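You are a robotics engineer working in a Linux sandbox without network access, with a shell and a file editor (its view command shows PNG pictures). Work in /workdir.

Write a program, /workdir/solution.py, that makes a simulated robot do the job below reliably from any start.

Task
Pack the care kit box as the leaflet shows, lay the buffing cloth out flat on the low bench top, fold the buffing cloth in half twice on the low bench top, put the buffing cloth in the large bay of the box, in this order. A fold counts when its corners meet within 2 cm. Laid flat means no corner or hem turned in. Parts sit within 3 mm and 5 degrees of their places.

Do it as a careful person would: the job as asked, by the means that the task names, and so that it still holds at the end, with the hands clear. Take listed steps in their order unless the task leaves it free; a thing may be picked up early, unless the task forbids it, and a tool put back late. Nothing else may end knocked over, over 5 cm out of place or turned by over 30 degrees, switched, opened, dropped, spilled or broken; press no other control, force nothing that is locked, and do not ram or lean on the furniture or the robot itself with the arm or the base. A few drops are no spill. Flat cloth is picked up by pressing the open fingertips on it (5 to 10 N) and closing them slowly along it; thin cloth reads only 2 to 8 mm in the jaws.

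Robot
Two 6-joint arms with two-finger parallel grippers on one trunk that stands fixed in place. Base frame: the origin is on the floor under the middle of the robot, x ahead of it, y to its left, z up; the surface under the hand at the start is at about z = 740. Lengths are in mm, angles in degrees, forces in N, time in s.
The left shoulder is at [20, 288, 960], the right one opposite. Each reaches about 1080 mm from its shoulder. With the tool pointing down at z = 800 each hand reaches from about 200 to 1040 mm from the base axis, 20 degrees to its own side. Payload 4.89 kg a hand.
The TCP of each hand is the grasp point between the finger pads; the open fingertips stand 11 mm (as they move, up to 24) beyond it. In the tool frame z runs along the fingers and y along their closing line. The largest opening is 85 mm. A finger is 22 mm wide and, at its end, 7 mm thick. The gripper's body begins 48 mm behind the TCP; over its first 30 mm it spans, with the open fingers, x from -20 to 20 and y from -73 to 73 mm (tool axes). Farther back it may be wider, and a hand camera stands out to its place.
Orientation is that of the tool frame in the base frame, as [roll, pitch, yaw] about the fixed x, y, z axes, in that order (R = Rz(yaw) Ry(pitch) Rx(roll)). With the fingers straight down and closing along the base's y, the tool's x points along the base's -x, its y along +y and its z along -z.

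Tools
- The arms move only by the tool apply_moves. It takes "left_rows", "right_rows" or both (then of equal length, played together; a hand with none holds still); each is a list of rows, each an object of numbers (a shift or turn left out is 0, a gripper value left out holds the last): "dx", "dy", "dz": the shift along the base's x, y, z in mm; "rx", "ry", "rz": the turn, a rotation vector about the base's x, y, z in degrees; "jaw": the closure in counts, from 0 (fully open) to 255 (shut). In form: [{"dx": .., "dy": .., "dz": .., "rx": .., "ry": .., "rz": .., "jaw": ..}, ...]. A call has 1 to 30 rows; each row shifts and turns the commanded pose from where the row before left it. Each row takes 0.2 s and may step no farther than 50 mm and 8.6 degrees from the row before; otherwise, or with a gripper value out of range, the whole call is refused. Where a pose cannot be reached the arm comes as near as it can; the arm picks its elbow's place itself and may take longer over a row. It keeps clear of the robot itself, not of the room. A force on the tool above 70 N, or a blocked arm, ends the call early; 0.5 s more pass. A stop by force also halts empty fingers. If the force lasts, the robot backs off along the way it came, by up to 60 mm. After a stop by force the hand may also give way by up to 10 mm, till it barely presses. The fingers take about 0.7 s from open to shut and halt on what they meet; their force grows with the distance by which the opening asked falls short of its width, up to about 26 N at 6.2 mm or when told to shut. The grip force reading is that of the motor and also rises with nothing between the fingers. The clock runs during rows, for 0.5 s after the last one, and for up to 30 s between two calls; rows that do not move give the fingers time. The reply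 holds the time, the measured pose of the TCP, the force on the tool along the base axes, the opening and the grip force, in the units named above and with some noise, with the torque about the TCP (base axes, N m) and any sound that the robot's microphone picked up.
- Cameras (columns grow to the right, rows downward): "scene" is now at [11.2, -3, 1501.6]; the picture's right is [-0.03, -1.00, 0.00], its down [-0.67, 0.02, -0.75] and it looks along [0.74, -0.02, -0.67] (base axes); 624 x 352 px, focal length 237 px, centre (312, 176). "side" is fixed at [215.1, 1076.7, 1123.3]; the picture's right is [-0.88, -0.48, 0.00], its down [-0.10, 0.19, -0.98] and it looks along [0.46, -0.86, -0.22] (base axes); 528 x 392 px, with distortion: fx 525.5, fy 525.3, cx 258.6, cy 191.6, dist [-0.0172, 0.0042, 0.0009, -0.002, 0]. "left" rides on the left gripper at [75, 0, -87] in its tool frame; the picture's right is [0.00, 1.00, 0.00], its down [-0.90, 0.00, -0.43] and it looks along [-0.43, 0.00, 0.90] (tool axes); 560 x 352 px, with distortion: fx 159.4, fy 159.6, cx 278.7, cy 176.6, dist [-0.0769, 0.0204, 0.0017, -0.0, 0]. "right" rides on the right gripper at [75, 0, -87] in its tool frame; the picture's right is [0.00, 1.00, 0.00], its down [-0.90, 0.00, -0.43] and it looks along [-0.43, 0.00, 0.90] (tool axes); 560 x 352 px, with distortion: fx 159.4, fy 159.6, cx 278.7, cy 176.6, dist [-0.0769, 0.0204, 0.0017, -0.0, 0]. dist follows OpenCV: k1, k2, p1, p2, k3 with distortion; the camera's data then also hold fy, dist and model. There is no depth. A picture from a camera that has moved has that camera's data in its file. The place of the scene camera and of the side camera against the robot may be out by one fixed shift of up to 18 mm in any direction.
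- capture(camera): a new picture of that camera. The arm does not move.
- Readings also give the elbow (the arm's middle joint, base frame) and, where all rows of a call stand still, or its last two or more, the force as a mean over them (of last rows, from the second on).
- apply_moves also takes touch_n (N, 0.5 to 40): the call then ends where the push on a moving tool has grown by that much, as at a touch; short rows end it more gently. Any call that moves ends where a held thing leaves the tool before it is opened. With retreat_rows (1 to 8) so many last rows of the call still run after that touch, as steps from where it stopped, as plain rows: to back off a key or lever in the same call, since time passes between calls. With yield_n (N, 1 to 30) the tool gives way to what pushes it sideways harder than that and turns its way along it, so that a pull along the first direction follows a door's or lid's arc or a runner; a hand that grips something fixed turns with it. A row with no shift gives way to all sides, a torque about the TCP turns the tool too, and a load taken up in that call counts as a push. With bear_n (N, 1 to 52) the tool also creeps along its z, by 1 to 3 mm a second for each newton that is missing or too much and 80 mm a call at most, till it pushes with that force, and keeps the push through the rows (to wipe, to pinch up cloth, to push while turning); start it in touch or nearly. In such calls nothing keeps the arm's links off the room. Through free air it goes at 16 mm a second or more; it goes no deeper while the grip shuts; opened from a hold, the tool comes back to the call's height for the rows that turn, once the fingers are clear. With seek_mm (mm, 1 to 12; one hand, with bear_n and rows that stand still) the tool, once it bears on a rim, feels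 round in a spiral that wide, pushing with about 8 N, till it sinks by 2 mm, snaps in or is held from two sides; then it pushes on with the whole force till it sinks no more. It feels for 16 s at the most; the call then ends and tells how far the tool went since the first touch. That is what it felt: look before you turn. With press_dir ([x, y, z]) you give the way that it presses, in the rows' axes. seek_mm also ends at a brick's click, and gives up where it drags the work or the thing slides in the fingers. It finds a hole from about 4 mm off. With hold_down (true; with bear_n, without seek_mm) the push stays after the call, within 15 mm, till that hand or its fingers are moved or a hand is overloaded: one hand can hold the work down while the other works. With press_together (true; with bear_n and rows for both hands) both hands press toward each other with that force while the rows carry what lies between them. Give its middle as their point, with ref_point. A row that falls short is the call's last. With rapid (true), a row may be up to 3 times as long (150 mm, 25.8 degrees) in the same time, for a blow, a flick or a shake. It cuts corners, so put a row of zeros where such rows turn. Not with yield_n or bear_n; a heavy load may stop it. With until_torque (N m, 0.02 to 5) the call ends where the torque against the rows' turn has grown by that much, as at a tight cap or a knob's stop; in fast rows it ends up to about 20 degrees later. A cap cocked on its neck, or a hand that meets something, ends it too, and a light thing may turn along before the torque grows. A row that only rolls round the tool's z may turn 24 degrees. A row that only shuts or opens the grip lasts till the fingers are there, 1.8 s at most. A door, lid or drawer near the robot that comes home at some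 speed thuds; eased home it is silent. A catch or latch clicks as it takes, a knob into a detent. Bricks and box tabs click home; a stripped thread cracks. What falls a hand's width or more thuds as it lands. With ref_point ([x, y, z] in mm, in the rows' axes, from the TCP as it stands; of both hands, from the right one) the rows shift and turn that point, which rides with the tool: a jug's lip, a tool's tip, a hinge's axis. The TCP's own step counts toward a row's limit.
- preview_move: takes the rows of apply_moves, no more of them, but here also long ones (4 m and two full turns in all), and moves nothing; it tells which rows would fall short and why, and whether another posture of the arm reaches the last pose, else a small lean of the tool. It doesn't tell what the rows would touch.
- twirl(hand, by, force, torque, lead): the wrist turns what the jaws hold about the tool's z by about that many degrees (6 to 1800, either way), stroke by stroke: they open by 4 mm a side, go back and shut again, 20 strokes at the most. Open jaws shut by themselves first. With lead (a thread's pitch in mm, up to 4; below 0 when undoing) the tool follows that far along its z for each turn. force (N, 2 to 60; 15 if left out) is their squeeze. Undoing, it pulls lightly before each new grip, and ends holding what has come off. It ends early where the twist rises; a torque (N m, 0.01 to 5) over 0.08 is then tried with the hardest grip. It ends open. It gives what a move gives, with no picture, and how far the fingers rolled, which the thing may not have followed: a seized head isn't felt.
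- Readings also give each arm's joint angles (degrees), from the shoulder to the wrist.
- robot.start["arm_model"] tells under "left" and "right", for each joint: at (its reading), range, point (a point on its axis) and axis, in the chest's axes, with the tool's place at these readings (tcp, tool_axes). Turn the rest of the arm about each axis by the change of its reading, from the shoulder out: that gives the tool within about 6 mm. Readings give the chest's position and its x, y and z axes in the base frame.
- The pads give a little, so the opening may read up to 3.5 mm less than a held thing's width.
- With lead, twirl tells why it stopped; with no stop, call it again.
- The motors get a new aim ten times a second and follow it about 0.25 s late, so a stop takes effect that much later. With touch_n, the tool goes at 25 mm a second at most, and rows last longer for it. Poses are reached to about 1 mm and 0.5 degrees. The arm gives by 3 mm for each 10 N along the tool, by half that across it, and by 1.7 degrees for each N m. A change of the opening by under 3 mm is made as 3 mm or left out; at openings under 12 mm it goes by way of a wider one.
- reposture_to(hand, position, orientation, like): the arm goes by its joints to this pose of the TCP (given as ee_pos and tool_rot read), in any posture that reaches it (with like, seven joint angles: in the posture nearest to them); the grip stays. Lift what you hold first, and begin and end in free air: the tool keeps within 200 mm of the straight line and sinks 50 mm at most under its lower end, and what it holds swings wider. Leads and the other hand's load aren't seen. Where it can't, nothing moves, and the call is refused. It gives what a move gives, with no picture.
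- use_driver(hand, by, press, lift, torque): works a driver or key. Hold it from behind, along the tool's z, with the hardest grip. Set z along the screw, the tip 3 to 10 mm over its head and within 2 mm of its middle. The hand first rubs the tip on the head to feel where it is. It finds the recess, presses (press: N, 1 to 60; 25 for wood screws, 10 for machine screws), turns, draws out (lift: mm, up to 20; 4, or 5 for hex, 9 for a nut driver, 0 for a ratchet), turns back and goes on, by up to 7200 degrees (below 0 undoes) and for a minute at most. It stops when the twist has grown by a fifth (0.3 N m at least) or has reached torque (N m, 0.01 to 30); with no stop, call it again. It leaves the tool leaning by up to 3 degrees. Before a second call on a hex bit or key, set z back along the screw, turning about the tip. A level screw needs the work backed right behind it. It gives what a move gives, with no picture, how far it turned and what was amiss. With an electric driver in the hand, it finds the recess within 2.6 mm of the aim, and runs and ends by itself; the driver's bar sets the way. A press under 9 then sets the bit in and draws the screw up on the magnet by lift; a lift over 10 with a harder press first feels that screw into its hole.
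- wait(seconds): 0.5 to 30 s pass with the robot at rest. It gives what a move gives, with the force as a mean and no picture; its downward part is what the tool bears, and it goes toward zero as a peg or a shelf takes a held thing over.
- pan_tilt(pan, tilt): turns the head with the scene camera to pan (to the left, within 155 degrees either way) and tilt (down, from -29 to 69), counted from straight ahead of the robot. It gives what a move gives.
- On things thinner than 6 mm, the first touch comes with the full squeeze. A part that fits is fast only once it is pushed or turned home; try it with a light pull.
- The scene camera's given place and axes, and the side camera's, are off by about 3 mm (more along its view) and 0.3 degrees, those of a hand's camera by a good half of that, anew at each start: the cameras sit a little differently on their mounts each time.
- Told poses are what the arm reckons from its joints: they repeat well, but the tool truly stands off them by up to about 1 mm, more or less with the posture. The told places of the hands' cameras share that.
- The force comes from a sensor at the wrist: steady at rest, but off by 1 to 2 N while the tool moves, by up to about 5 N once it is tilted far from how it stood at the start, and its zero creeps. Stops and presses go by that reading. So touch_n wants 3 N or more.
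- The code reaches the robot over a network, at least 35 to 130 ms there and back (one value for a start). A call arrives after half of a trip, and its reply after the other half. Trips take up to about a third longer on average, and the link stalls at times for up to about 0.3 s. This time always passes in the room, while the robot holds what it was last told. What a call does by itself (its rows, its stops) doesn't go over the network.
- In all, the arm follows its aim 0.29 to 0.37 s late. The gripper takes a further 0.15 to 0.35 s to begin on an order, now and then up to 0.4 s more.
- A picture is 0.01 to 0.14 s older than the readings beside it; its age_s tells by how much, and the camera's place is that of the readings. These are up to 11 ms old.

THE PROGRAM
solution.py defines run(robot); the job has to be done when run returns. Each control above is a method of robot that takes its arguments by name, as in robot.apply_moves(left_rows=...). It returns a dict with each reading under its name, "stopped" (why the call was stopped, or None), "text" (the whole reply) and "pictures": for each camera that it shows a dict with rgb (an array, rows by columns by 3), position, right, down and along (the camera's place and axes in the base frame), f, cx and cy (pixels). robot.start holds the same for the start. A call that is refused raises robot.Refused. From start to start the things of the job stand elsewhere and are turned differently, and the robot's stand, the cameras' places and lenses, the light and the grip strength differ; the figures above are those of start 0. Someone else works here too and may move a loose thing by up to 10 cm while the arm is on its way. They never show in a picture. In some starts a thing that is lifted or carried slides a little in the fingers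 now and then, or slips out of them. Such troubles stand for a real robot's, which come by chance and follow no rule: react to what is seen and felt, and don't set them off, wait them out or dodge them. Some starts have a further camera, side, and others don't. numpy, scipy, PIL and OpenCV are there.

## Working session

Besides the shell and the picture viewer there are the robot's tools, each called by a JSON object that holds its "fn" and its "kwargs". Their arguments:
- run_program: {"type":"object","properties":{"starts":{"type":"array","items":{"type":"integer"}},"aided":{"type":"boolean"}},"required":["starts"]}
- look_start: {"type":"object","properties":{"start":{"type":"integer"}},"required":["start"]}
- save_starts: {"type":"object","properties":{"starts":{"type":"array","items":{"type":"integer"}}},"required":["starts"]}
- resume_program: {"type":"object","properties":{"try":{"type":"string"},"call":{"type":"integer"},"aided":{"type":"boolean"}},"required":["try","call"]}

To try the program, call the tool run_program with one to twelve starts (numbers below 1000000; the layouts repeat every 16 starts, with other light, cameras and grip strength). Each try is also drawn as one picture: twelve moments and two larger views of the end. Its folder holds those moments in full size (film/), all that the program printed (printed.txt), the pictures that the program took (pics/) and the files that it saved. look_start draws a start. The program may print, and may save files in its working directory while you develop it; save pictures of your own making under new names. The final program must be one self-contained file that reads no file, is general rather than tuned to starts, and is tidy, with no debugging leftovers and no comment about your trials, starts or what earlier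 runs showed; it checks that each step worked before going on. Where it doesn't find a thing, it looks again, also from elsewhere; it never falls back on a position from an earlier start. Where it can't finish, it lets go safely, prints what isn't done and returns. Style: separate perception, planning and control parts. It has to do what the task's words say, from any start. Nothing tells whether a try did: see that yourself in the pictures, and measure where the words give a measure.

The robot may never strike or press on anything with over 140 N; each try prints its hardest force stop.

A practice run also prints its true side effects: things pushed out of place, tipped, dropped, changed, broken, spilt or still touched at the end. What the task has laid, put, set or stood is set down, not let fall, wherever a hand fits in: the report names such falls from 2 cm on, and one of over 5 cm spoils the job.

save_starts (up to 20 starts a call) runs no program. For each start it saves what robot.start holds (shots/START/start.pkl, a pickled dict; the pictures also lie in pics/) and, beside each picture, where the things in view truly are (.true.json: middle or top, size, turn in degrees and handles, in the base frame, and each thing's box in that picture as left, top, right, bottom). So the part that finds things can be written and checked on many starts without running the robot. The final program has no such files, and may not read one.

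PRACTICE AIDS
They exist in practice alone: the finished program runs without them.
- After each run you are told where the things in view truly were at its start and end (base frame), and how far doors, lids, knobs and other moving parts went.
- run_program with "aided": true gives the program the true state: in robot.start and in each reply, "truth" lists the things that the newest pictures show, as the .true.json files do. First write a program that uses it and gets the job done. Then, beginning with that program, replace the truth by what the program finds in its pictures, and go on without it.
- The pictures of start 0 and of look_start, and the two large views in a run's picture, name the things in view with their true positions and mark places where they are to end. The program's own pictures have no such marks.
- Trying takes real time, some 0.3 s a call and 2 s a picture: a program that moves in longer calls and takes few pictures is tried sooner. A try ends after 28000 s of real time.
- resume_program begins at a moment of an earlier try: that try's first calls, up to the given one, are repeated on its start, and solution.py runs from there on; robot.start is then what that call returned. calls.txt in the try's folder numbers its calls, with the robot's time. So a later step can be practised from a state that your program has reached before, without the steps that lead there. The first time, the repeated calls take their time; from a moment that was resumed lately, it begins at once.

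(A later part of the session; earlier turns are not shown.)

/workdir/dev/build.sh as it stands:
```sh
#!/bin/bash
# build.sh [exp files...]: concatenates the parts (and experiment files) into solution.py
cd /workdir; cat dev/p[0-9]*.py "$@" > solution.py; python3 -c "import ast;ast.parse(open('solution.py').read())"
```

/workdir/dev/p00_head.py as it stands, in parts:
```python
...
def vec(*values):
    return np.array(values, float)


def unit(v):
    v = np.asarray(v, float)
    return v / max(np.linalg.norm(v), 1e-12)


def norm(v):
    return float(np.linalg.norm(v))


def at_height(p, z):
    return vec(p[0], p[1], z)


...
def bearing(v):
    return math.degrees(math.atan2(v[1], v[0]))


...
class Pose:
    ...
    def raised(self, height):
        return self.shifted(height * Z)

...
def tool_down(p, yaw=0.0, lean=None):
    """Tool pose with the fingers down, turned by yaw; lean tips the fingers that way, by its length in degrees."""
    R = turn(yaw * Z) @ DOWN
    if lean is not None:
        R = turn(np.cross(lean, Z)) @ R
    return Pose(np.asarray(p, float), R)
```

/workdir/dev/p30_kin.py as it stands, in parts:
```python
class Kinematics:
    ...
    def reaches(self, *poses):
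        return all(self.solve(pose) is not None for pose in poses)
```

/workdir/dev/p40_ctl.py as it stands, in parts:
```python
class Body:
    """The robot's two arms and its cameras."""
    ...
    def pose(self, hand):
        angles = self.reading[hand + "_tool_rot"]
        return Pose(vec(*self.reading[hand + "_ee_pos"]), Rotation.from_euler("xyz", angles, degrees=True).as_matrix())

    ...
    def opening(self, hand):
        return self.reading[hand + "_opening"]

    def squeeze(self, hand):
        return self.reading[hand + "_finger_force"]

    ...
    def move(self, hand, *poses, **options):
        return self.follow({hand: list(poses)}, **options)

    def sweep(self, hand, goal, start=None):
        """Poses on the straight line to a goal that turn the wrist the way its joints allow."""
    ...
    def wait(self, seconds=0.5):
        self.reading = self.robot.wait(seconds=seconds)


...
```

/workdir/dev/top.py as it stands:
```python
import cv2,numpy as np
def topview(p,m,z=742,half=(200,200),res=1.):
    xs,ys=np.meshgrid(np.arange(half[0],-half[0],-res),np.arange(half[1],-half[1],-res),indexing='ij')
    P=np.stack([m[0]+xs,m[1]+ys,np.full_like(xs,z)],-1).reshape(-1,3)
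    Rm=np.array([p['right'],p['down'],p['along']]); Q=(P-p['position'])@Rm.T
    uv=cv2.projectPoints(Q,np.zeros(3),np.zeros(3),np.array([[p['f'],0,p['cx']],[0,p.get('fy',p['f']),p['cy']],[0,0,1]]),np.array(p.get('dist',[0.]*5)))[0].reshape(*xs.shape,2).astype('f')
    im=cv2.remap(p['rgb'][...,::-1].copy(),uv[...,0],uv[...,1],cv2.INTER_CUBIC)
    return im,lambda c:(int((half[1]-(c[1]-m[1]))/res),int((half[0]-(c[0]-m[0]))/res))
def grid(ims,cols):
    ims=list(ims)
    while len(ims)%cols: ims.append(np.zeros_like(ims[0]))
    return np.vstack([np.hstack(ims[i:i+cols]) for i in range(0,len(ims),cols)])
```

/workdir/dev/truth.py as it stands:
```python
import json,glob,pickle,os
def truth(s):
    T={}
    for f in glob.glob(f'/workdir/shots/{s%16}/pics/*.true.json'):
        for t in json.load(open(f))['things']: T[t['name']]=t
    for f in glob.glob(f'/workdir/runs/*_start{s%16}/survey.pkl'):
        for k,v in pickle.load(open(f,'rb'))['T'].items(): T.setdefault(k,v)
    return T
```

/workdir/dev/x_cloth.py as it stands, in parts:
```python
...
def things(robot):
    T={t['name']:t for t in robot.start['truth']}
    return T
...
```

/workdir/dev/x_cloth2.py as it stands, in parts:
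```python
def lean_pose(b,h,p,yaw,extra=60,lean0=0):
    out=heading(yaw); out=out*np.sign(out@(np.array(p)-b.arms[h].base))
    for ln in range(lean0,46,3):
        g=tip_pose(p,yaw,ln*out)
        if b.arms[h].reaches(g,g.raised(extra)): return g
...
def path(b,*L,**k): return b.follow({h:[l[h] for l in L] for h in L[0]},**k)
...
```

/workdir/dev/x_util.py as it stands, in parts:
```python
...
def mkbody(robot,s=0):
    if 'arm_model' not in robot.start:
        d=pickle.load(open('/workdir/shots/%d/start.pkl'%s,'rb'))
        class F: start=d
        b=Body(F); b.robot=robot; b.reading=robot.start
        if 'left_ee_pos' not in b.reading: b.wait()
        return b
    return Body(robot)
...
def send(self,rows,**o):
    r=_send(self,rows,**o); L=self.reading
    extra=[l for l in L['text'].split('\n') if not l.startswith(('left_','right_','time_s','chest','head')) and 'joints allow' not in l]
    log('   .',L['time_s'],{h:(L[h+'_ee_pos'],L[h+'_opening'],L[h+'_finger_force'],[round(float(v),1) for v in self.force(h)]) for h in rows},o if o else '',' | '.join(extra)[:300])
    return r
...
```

View /workdir/pics/b.png

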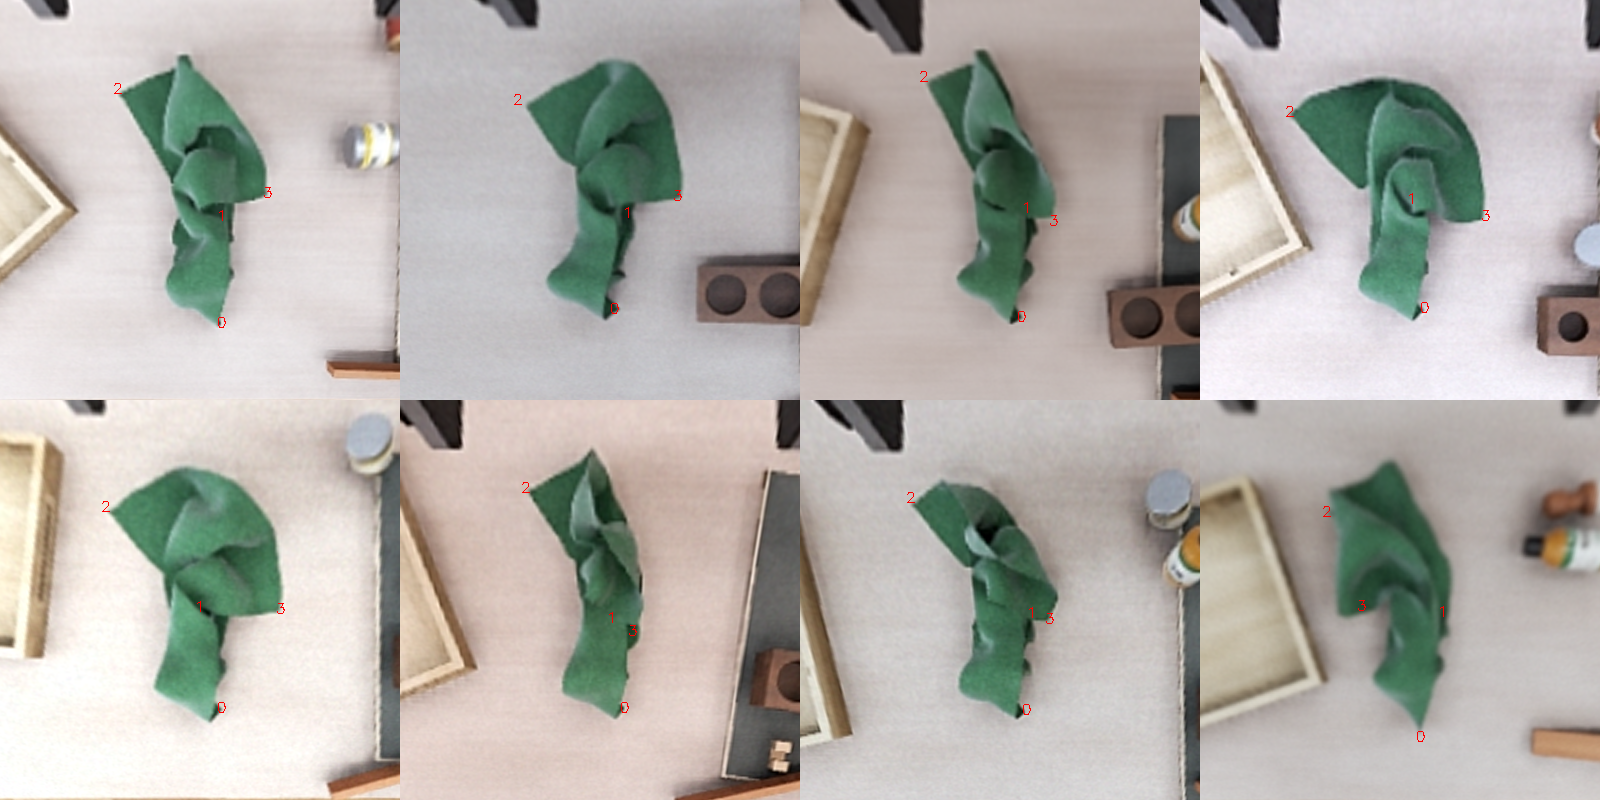

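View /workdir/pics/b.png

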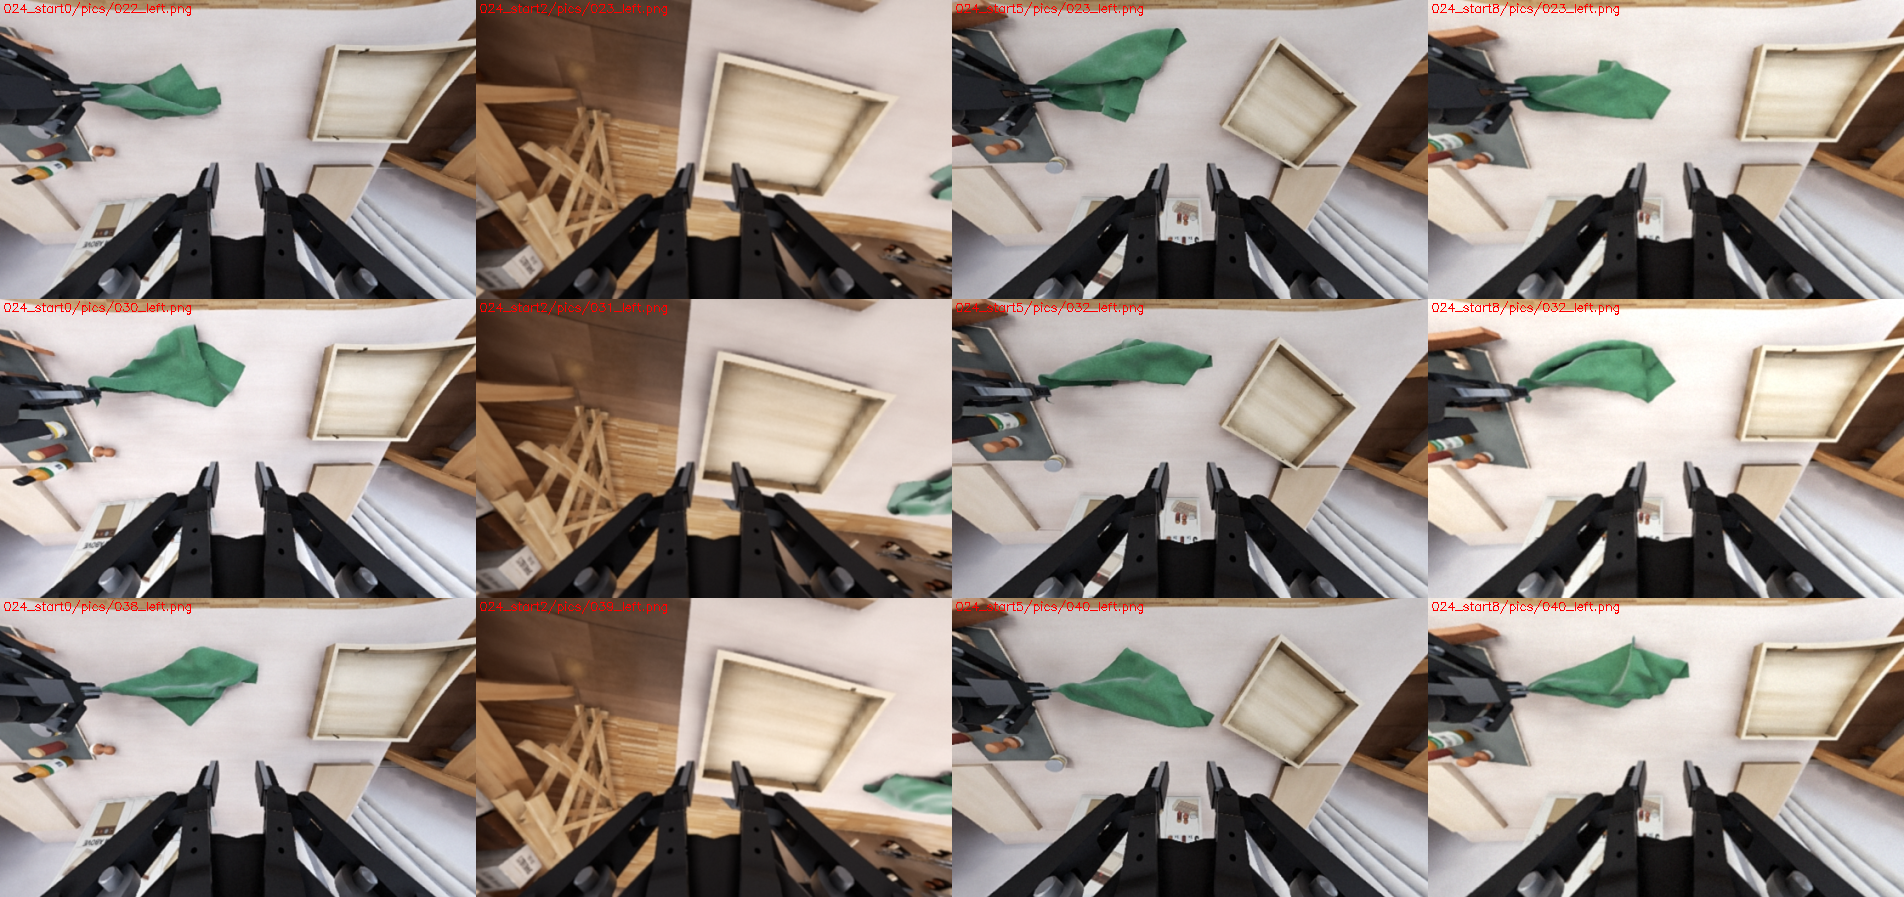

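```bash
cd /workdir; cat > dev/e18.py <<'E'
def run(robot):
    Body.aim=Body.pose
    b=mkbody(robot); T=things(robot); h='right'
    c=np.array(T['buffing cloth']['own_corners'])
    d=unit(vec(0.25,1,0)); yaw=bearing(-d)+180
    K=dict(bear_n=6,press_dir=[0,0,-1]); J=lambda *a:[{'jaw':j} for j in a]
    out=[]
    def rep(tag,t0): out.append('%s %.1fs o%.1f f%.1f'%(tag,b.reading['time_s']-t0,b.opening(h),b.squeeze(h)))
    g=lean_pose(b,h,at_height(c[2]-30*d,741),yaw); b.move(h,*b.sweep(h,g.raised(70)),jaw=40)
    for v in range(5):
        b.move(h,g.raised(10),jaw=40); b.move(h,g.raised(-12),touch_n=4); t0=b.reading['time_s']
        if v==0:
            b.send({h:J(153,173,194,215,255)+[{}]},**K); rep('old',t0); b.send({h:J(255)+[{}]}); rep('+255',t0); b.send({h:J(220)+[{}]+J(255)+[{}]}); rep('+220,255',t0)
        if v==1: b.send({h:J(153,173,194,215)},**K); rep('slow',t0); b.send({h:J(255)+[{}]}); rep('+255',t0)
        if v==2: b.send({h:J(255)+[{}]},**K); rep('one',t0)
        if v==3: b.send({h:[dict(jaw=j,dx=.01) for j in (153,173,194,215)]+[{},{}]},**K); rep('moving',t0); b.send({h:J(255)+[{}]},**K); rep('+255b',t0)
        if v==4: b.send({h:[dict(jaw=j,dx=.01) for j in (153,173,194,215)]+[{},{}]},**K); rep('moving',t0); b.send({h:J(255)+[{}]}); rep('+255',t0)
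        b.send({h:[dict(jaw=j,dx=.01) for j in (215,180,155,133)]+[{},{}]},bear_n=4,press_dir=[0,0,-1])
    b.move(h,g.raised(60)); print(' | '.join(out))
E
dev/build.sh dev/x_util.py dev/x_cloth.py dev/x_cloth2.py dev/e18.py
```

```text
(no output)
```

{"fn": "run_program", "kwargs": {"starts": [2,5], "aided": true}}

```text
start 2: the program ran to its end; ended at 77 s after 27 calls; force stops 0; side effects: none; picture: runs/025_start2/film.png
truly, at the start (base frame, mm): care kit box middle [787.0, 272.0, 756.0], turned 15.0 degrees; box divider middle [630.0, -441.0, 749.0], turned 107.0 degrees; well rack middle [733.0, -365.0, 766.0], turned -91.0 degrees; board oil bottle middle [887.0, -659.0, 757.0], turned 2.0 degrees; beeswax tin middle [915.0, -533.0, 769.0], turned -25.0 degrees; wax applicator middle [898.0, -411.0, 776.0], turned -57.0 degrees; sanding cork middle [818.0, -551.0, 776.0], turned 16.0 degrees; buffing cloth middle [825.0, -179.0, 758.0], its own corners [[716.0, -192.0, 741.0], [812.0, -205.0, 741.0], [925.0, -95.0, 741.0], [829.0, -255.0, 741.0]], 26% lying open; low bench top top [1010.0, -150.0, 740.0], turned -90.0 degrees; large bay of the box top [795.0, 242.0, 746.0], turned 15.0 degrees; care kit job board middle [805.0, -485.0, 750.0], turned -90.0 degrees
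truly, at the end (base frame, mm): care kit box middle [787.0, 272.0, 756.0], turned 15.0 degrees; box divider middle [630.0, -441.0, 749.0], turned 107.0 degrees; well rack middle [733.0, -365.0, 766.0], turned -91.0 degrees; board oil bottle middle [887.0, -659.0, 757.0], turned 2.0 degrees; beeswax tin middle [915.0, -533.0, 769.0], turned -25.0 degrees; wax applicator middle [898.0, -411.0, 776.0], turned -57.0 degrees; sanding cork middle [818.0, -551.0, 776.0], turned 16.0 degrees; buffing cloth middle [831.0, -176.0, 756.0], its own corners [[717.0, -193.0, 741.0], [812.0, -205.0, 741.0], [933.0, -92.0, 755.0], [845.0, -259.0, 741.0]], 26% lying open; low bench top top [1010.0, -150.0, 740.0], turned -90.0 degrees; large bay of the box top [795.0, 242.0, 746.0], turned 15.0 degrees; care kit leaflet middle [1195.0, -150.0, 873.0], turned -90.0 degrees; care kit job board middle [805.0, -485.0, 750.0], turned -90.0 degrees
old 7.3s o2.4 f3.2 | +255 8.4s o2.4 f3.7 | +220,255 15.6s o1.9 f12.8 | slow 2.9s o11.1 f0.0 | +255 8.9s o2.4 f4.4 | one 2.6s o1.9 f31.2 | moving 3.5s o12.4 f0.3 | +255b 9.5s o2.4 f5.3 | moving 2.5s o11.1 f0.5 | +255 8.4s o2.4 f6.6

start 5: the program ran to its end; ended at 61 s after 27 calls; force stops 0; side effects: none; picture: runs/025_start5/film.png
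truly, at the start (base frame, mm): care kit box middle [870.0, 84.0, 756.0], turned -6.0 degrees; box divider middle [652.0, -421.0, 762.0], turned -75.0 degrees; well rack middle [750.0, -485.0, 767.0], turned -90.0 degrees; board oil bottle middle [827.0, -424.0, 794.0], turned 119.0 degrees; beeswax tin middle [953.0, -364.0, 766.0], turned -157.0 degrees; wax applicator middle [891.0, -470.0, 776.0], turned 179.0 degrees; sanding cork middle [878.0, -590.0, 776.0], turned -117.0 degrees; buffing cloth middle [809.0, -201.0, 758.0], its own corners [[701.0, -221.0, 741.0], [802.0, -199.0, 741.0], [902.0, -105.0, 741.0], [800.0, -280.0, 741.0]], 26% lying open; low bench top top [1010.0, -150.0, 740.0], turned -90.0 degrees; large bay of the box top [867.0, 53.0, 746.0], turned -6.0 degrees; care kit job board middle [805.0, -485.0, 750.0], turned -90.0 degrees
truly, at the end (base frame, mm): care kit box middle [870.0, 84.0, 756.0], turned -6.0 degrees; box divider middle [652.0, -421.0, 762.0], turned -75.0 degrees; well rack middle [750.0, -485.0, 767.0], turned -90.0 degrees; board oil bottle middle [827.0, -424.0, 794.0], turned 119.0 degrees; beeswax tin middle [953.0, -364.0, 766.0], turned -157.0 degrees; wax applicator middle [891.0, -470.0, 776.0], turned 179.0 degrees; sanding cork middle [878.0, -590.0, 776.0], turned -117.0 degrees; buffing cloth middle [814.0, -196.0, 757.0], its own corners [[701.0, -221.0, 741.0], [802.0, -197.0, 741.0], [902.0, -101.0, 742.0], [812.0, -277.0, 741.0]], 25% lying open; low bench top top [1010.0, -150.0, 740.0], turned -90.0 degrees; large bay of the box top [867.0, 53.0, 746.0], turned -6.0 degrees; care kit leaflet middle [1195.0, -150.0, 873.0], turned -90.0 degrees; care kit job board middle [805.0, -485.0, 750.0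], turned -90.0 degrees
old 3.3s o2.3 f28.5 | +255 4.3s o2.3 f28.9 | +220,255 7.0s o2.3 f28.2 | slow 2.5s o13.3 f0.2 | +255 8.3s o2.3 f11.0 | one 5.8s o2.3 f9.4 | moving 3.0s o12.7 f0.3 | +255b 4.7s o2.3 f28.9 | moving 2.7s o12.7 f0.7 | +255 4.9s o2.3 f29.0
```

```bash
cd /workdir
python3 - <<'E'
import pickle,cv2,numpy as np,sys
sys.path.insert(0,'dev'); from top import grid
ims=[]
for s in (1,4,8,11):
    D=pickle.load(open(f'runs/008_start{s}/survey.pkl','rb'))
    if s==1: print([(d['tag'],np.round(d['pic']['position']).tolist(),np.round(d['pic']['along'],2).tolist()) for d in D['D']])
    r=[d for d in D['D'] if d['tag'].startswith('rsurvey')]
    ims+=[d['pic']['rgb'][:230,:,::-1] for d in r[:3]]
cv2.imwrite('pics/b.png',grid(ims,3))
from truth import truth
for s in range(16):
    T=truth(s); print(s,' | '.join('%s %s y%d t%d'%(k.split()[-1][:4],[int(v) for v in T[k]['centre']],T[k]['yaw'],T[k]['tilt']) for k in ('box divider','well rack','board oil bottle','beeswax tin','wax applicator','sanding cork') if k in T))
E
```

```text
[('lsurvey', [751.0, 201.0, 1129.0], [0.43, -0.0, -0.9]), ('rsurvey', [719.0, -620.0, 1030.0], [0.43, 0.0, -0.9]), ('rsurvey', [858.0, -621.0, 1030.0], [0.43, -0.0, -0.9]), ('rsurvey', [879.0, -401.0, 1030.0], [0.43, -0.0, -0.9]), ('rsurvey', [720.0, -402.0, 1030.0], [0.43, 0.0, -0.9]), ('cloth', [760.0, -262.0, 1100.0], [0.43, 0.0, -0.9]), ('box divider', [623.0, -514.0, 960.0], [0.42, 0.0, -0.91]), ('box divider', [622.0, -404.0, 960.0], [0.43, 0.0, -0.9]), ('well rack', [714.0, -599.0, 960.0], [0.43, 0.0, -0.9]), ('well rack', [714.0, -491.0, 960.0], [0.43, 0.0, -0.9]), ('board oil bottle', [812.0, -656.0, 960.0], [0.43, -0.0, -0.9]), ('board oil bottle', [812.0, -548.0, 960.0], [0.43, 0.0, -0.9]), ('beeswax tin', [837.0, -454.0, 960.0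], [0.44, -0.0, -0.9]), ('beeswax tin', [838.0, -346.0, 960.0], [0.43, 0.01, -0.9]), ('wax applicator', [883.0, -645.0, 960.0], [0.66, -0.01, -0.75]), ('wax applicator', [884.0, -538.0, 960.0], [0.55, 0.01, -0.83]), ('sanding cork', [956.0, -493.0, 959.0], [0.75, -0.01, -0.66]), ('sanding cork', [961.0, -386.0, 960.0], [0.76, -0.0, -0.65]), ('box', [808.0, 68.0, 999.0], [0.5, -0.23, -0.84]), ('box', [847.0, 84.0, 958.0], [-0.18, -0.39, -0.9]), ('box', [823.0, 28.0, 958.0], [0.19, 0.39, -0.9])]
0 divi [658, -471, 762] y-105 t0 | rack [750, -535, 767] y-90 t0 | bott [959, -512, 794] y79 t0 | tin [847, -463, 769] y2 t0 | appl [919, -368, 754] y153 t95 | cork [904, -493, 776] y-40 t0
1 divi [647, -458, 762] y-92 t0 | rack [740, -544, 767] y-92 t0 | bott [837, -602, 794] y-126 t0 | tin [863, -399, 759] y3 t90 | appl [909, -591, 776] y-44 t0 | cork [990, -432, 753] y94 t90
2 divi [630, -441, 749] y107 t102 | rack [733, -365, 766] y-91 t5 | bott [887, -659, 757] y2 t90 | tin [915, -533, 769] y-25 t0 | appl [898, -411, 776] y-57 t0 | cork [818, -551, 776] y16 t0
3 divi [657, -458, 765] y-90 t0 | rack [741, -392, 767] y-86 t0 | bott [827, -380, 794] y50 t0 | tin [830, -444, 769] y-6 t0 | appl [909, -534, 776] y166 t0 | cork [746, -596, 753] y180 t90
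4 divi [624, -576, 747] y-78 t102 | rack [725, -455, 767] y90 t0 | bott [873, -588, 794] y-90 t0 | tin [799, -413, 766] y-38 t23 | appl [916, -430, 776] y26 t0 | cork [818, -619, 776] y-45 t0
5 divi [652, -421, 762] y-75 t0 | rack [750, -485, 767] y-90 t0 | bott [827, -424, 794] y119 t0 | tin [953, -364, 766] y-157 t23 | appl [891, -470, 776] y179 t0 | cork [878, -590, 776] y-117 t0
6 divi [669, -543, 765] y-89 t0 | rack [714, -568, 767] y90 t0 | bott [938, -548, 794] y-9 t0 | tin [814, -538, 769] y119 t0 | appl [874, -361, 754] y10 t95 | cork [937, -627, 776] y-27 t0
7 divi [647, -459, 762] y79 t0 | rack [747, -521, 767] y-80 t0 | bott [833, -581, 794] y79 t0 | tin [829, -450, 769] y158 t0 | appl [916, -381, 754] y3 t95 | cork [941, -538, 776] y-114 t0
8 divi [676, -416, 762] y102 t0 | rack [763, -489, 767] y-98 t0 | bott [878, -540, 794] y172 t0 | tin [837, -649, 759] y172 t90 | appl [939, -519, 776] y46 t0 | cork [925, -614, 776] y93 t0
9 divi [697, -520, 762] y94 t0 | rack [742, -487, 767] y-86 t0 | bott [847, -562, 794] y124 t0 | tin [821, -384, 769] y179 t0 | appl [941, -464, 776] y96 t0 | cork [801, -493, 776] y-146 t0
10 divi [665, -489, 765] y-89 t0 | rack [735, -489, 767] y-89 t0 | bott [876, -378, 794] y96 t0 | tin [936, -362, 765] y-133 t20 | appl [859, -517, 776] y0 t0 | cork [991, -463, 753] y-92 t90
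11 divi [668, -475, 758] y86 t89 | rack [750, -585, 767] y-90 t0 | bott [863, -410, 758] y-4 t90 | tin [826, -594, 769] y78 t0 | appl [911, -411, 755] y-169 t95 | cork [993, -537, 753] y-100 t90
12 divi [663, -614, 762] y90 t4 | rack [734, -511, 767] y-91 t0 | bott [909, -418, 794] y87 t0 | tin [833, -418, 769] y-146 t0 | appl [863, -504, 776] y-10 t0 | cork [915, -570, 776] y6 t0
13 divi [671, -482, 765] y-94 t0 | rack [741, -488, 767] y-94 t0 | bott [860, -502, 794] y54 t0 | tin [822, -598, 769] y63 t0 | appl [1019, -467, 754] y85 t95 | cork [939, -582, 776] y91 t0
14 divi [961, -585, 762] y-177 t5 | rack [727, -445, 767] y-83 t0 | bott [904, -379, 794] y89 t0 | tin [636, -527, 765] y-12 t20 | appl [912, -449, 776] y28 t0 | cork [803, -455, 776] y176 t0
15 divi [730, -461, 765] y-90 t0 | rack [800, -461, 767] y-90 t0 | bott [994, -483, 794] y-178 t0 | tin [872, -396, 769] y-162 t0 | appl [948, -375, 776] y-30 t0 | cork [910, -520, 776] y63 t0
```

View /workdir/pics/b.png

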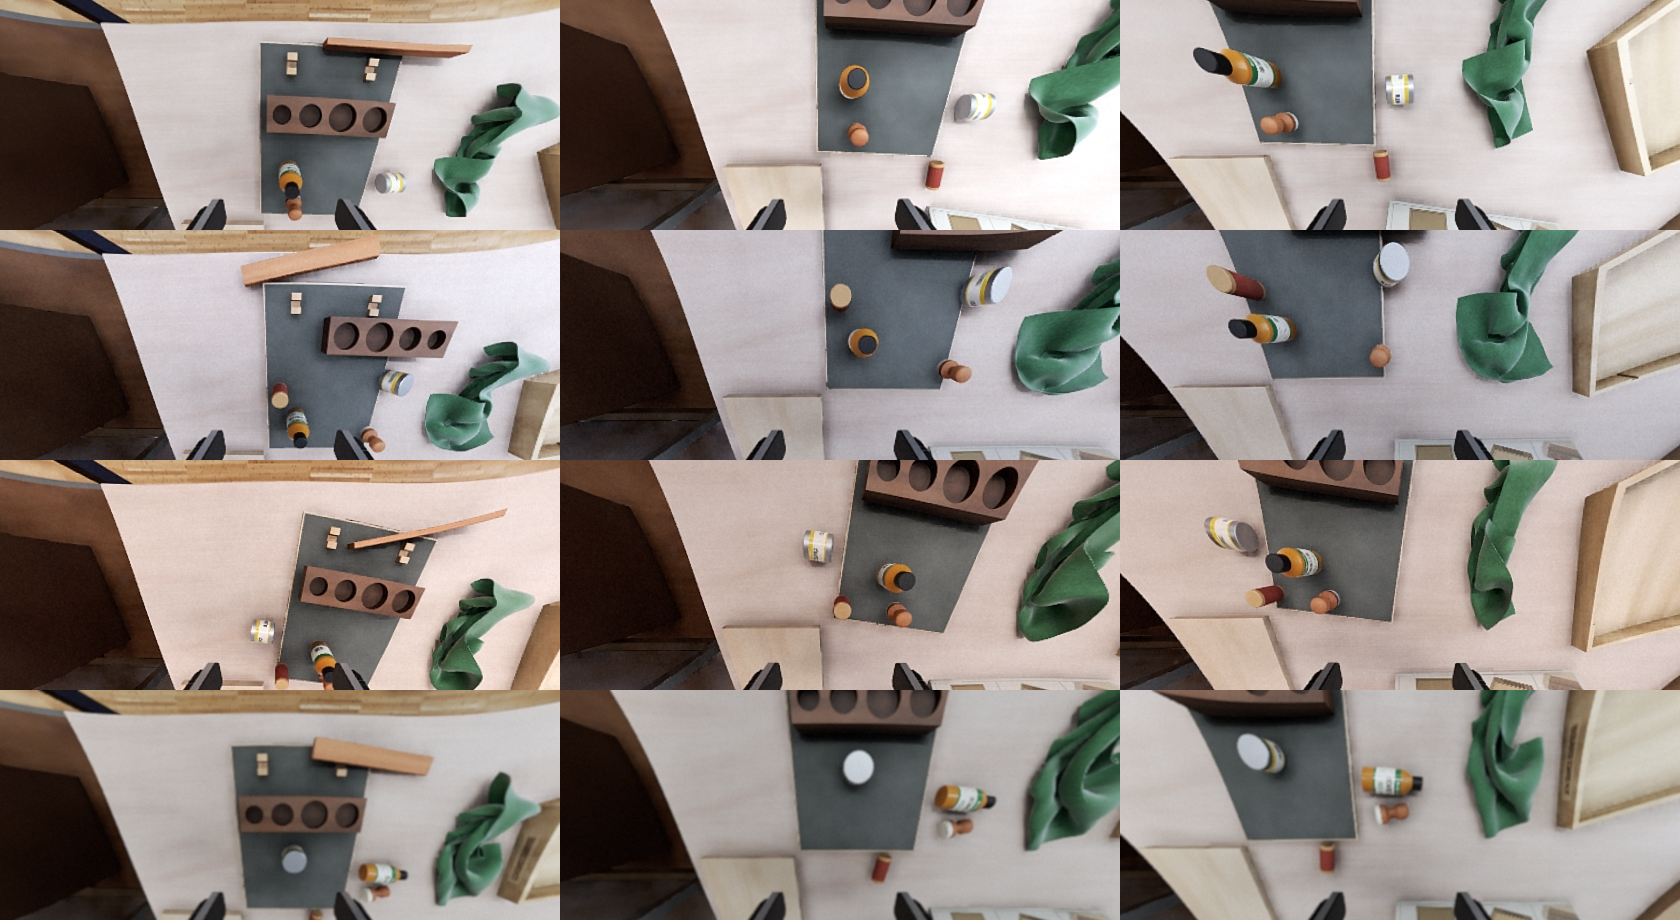

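```bash
cd /workdir; cat >> dev/top.py <<'E'
def proj(p,P):
    P=np.asarray(P,float); Rm=np.array([p['right'],p['down'],p['along']]); Q=(P.reshape(-1,3)-p['position'])@Rm.T
    return cv2.projectPoints(Q,np.zeros(3),np.zeros(3),np.array([[p['f'],0,p['cx']],[0,p.get('fy',p['f']),p['cy']],[0,0,1]]),np.array(p.get('dist',[0.]*5)))[0].reshape(*P.shape[:-1],2).astype('f')
def planeview(p,o,u,v,hu,hv,res):
    a,b=np.meshgrid(np.arange(-hu,hu,res)+res/2,np.arange(hv,-hv,-res)-res/2)
    uv=proj(p,np.array(o)+a[...,None]*u+b[...,None]*v)
    return cv2.remap(p['rgb'][...,::-1].copy(),uv[...,0],uv[...,1],cv2.INTER_CUBIC)
def ticks(im,hu,hv,res,step=10):
    for k in range(-int(hu//step),int(hu//step)+1):
        for j in range(-int(hv//step),int(hv//step)+1): cv2.circle(im,(int((hu+k*step)/res),int((hv+j*step)/res)),1,(255,0,0) if k*j else (0,0,255),-1)
    return im
E
cat > dev/e19.py <<'E'
def run(robot):
    Body.aim=Body.pose
    b=mkbody(robot); T=things(robot); h='right'; D=[]
    b.move('left',tool_down([550,350,1000]))
    for n in ('board oil bottle','beeswax tin','wax applicator','sanding cork','well rack'):
        if n not in T: continue
        t=T[n]; c=vec(*t['centre'])
        if t['tilt']>60 or n=='well rack':
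            offs=[(0,0),(0,35)] if n!='well rack' else [(0,-60),(0,0),(0,60)]
            for dx,dy in offs:
                R=tool_down(c,0).R; g=Pose(c+vec(dx-10,dy,0)+vec(0,0,135 if n!='well rack' else 150),R); g=Pose(g.p-R@vec(75,0,-87),R)
                g.p[2]=max(g.p[2],815)
                if not b.arms[h].reaches(g): continue
                b.move(h,Pose(at_height(b.pose(h).p,890),R),Pose(at_height(g.p,890),R)); b.wait(0.5)
                ok=all(norm((vec(*u['centre'])-g.p)[:2])>75 or u['foot_top_z'][1]<g.p[2]-16 for k,u in T.items() if 'foot_top_z' in u)
                if ok: b.move(h,g); b.wait(0.5)
                D.append(dict(tag=n,pic=robot.capture(camera=h)['pictures'][h],reading=b.reading))
    pickle.dump(dict(D=D,T=T),open('close.pkl','wb'))
E
python3 - <<'E'
import pickle,cv2,numpy as np,sys,glob
sys.path.insert(0,'dev'); from top import *
rows=[]
for name in ('board oil bottle','beeswax tin','wax applicator','sanding cork'):
    L=[]
    for s in (1,2,3,4,5,8,10,11):
        D=pickle.load(open(f'runs/008_start{s}/survey.pkl','rb')); t=D['T'][name]
        for d in D['D']:
            if d['tag']==name and t['tilt']>60:
                c=np.array(t['centre']); a=np.radians(t['yaw']); ax=np.array([np.sin(a),-np.cos(a),0]) if 0 else np.array([-np.sin(a),np.cos(a),0])
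                im=planeview(d['pic'],c,np.array([0,-1,0.]),np.array([1,0,0.]),55,55,.4); cv2.putText(im,'%d y%d t%d'%(s,t['yaw'],t['tilt']),(3,12),0,.5,(255,0,0),1); L.append(ticks(im,55,55,.4))
    rows+=L[:6]
cv2.imwrite('pics/b.png',grid(rows,6))
E
```

```text
(no output)
```

View /workdir/pics/b.png

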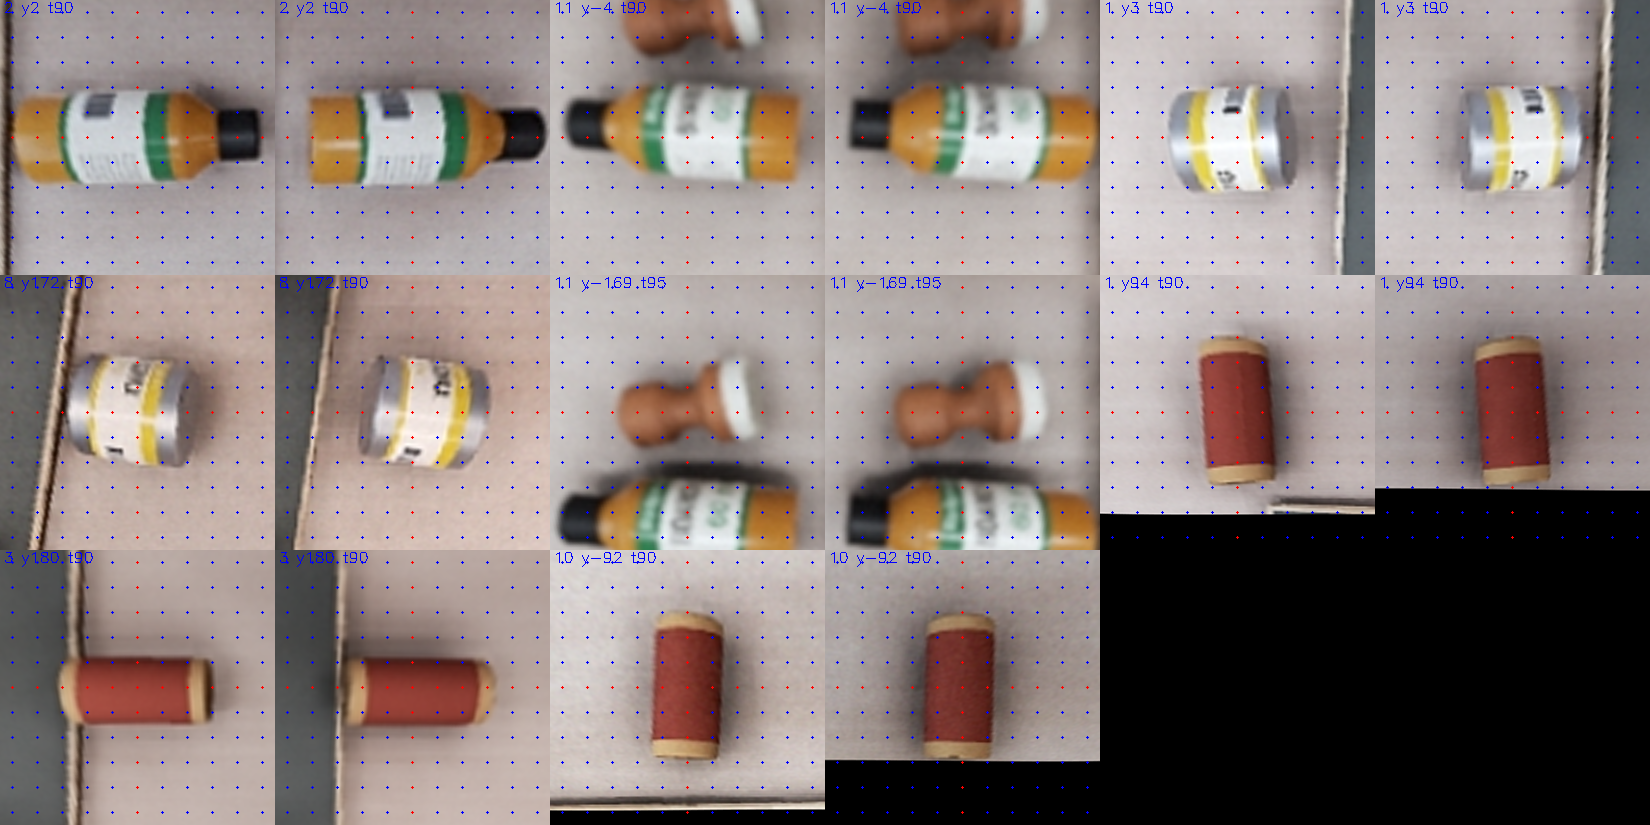

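```bash
cd /workdir; python3 - <<'E'
import pickle,cv2,numpy as np,sys,glob
sys.path.insert(0,'dev'); from top import *
L=[]
hd=lambda a:np.array([np.cos(np.radians(a)),np.sin(np.radians(a)),0])
for s,k in ((3,0),(10,1)):
    D=pickle.load(open(f'runs/008_start{s}/survey.pkl','rb')); t=D['T']['well rack']
    d=[d for d in D['D'] if d['tag']=='well rack'][k]
    im=planeview(d['pic'],np.array(t['centre'])+[0,0,18],hd(t['yaw']),hd(t['yaw']+90),110,35,.25); L.append(ticks(im,110,35,.25))
for n in ('rack0','rack1'):
    p,T=pickle.load(open(f'runs/003_start0/{n}.pkl','rb'))[:2]; print(p['position'])
    im=planeview(p,[750,-535,785],hd(-90),hd(0),110,35,.25); L.append(ticks(im,110,35,.25))
A=grid(L,2); L=[]
for n in ('slot0','slot1'):
    p,T=pickle.load(open(f'runs/003_start0/{n}.pkl','rb'))[:2]; print(p['position'])
    for sx in (-1,1):
        o=np.array([812,246,772])+sx*100*hd(163)-69*hd(253)
        im=planeview(p,o,hd(163),hd(253),22,22,.1); L.append(ticks(im,22,22,.1,5))
cv2.imwrite('pics/b.png',np.vstack([A,np.hstack(L)]))
E
```

```text
[ 740.8 -535.8  917. ]
[ 724.2 -534.8  891.6]
[692.6 206.6 881.2]
[829.9 171.  880.4]
```

View /workdir/pics/b.png

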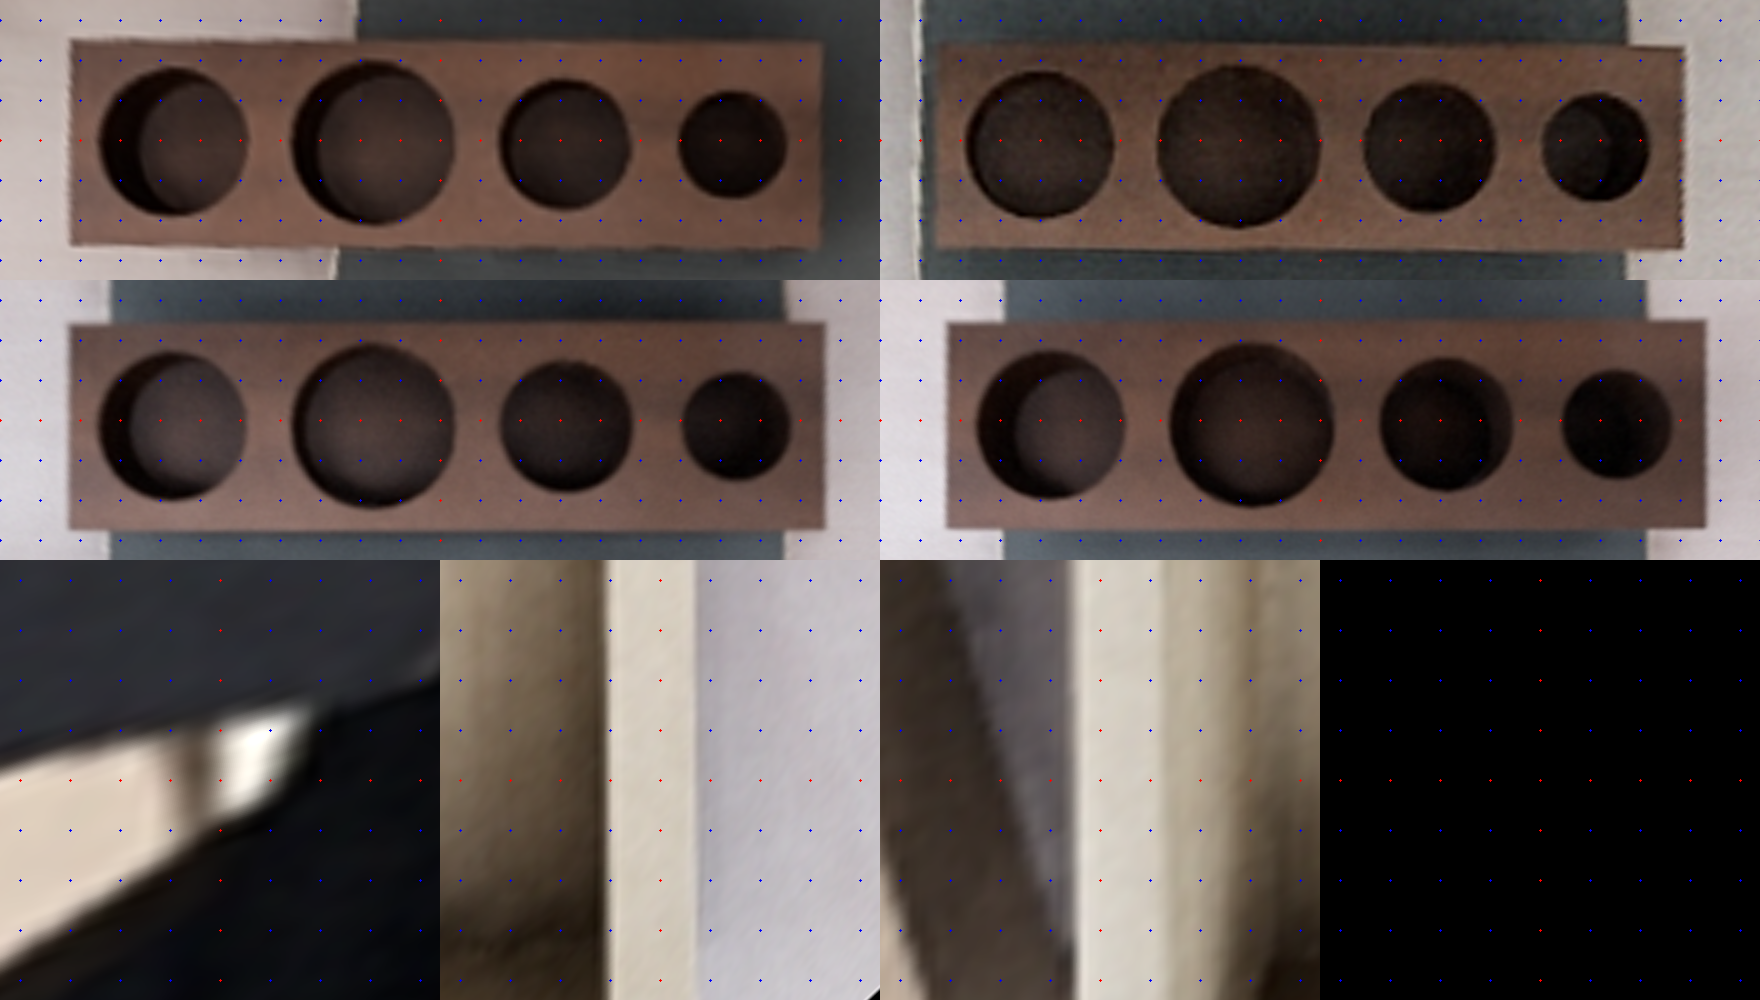

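```bash
cd /workdir; cat >> dev/top.py <<'E'
import json
def loadpic(f):
    p=json.load(open(f[:-4]+'.json')); p['rgb']=cv2.imread(f)[...,::-1].copy(); return p
hd=lambda a:np.array([np.cos(np.radians(a)),np.sin(np.radians(a)),0])
E
cat runs/019_start0/pics/153_right.json; python3 - <<'E'
import pickle,cv2,numpy as np,sys,glob
sys.path.insert(0,'dev'); from top import *
L=[]
P=[pickle.load(open(f'runs/003_start0/{n}.pkl','rb'))[0] for n in ('slot0','slot1','box')]
for p in P:
    im=planeview(p,[812,246,772],hd(163),hd(253),120,150,.4); L.append(ticks(im,120,150,.4,10))
cv2.imwrite('pics/b.png',np.hstack(L))
E
```

```text
{"position": [741.7, -15.7, 947.4], "right": [-0.0023, 1.0, 0.0045], "down": [0.9041, 0.0002, 0.4272], "along": [0.4272, 0.0051, -0.9041], "f": 159.4, "cx": 278.7, "cy": 176.6, "fy": 159.6, "dist": [-0.0769, 0.0204, 0.0017, -0.0, 0], "model": "radial", "age_s": 0.05}
```

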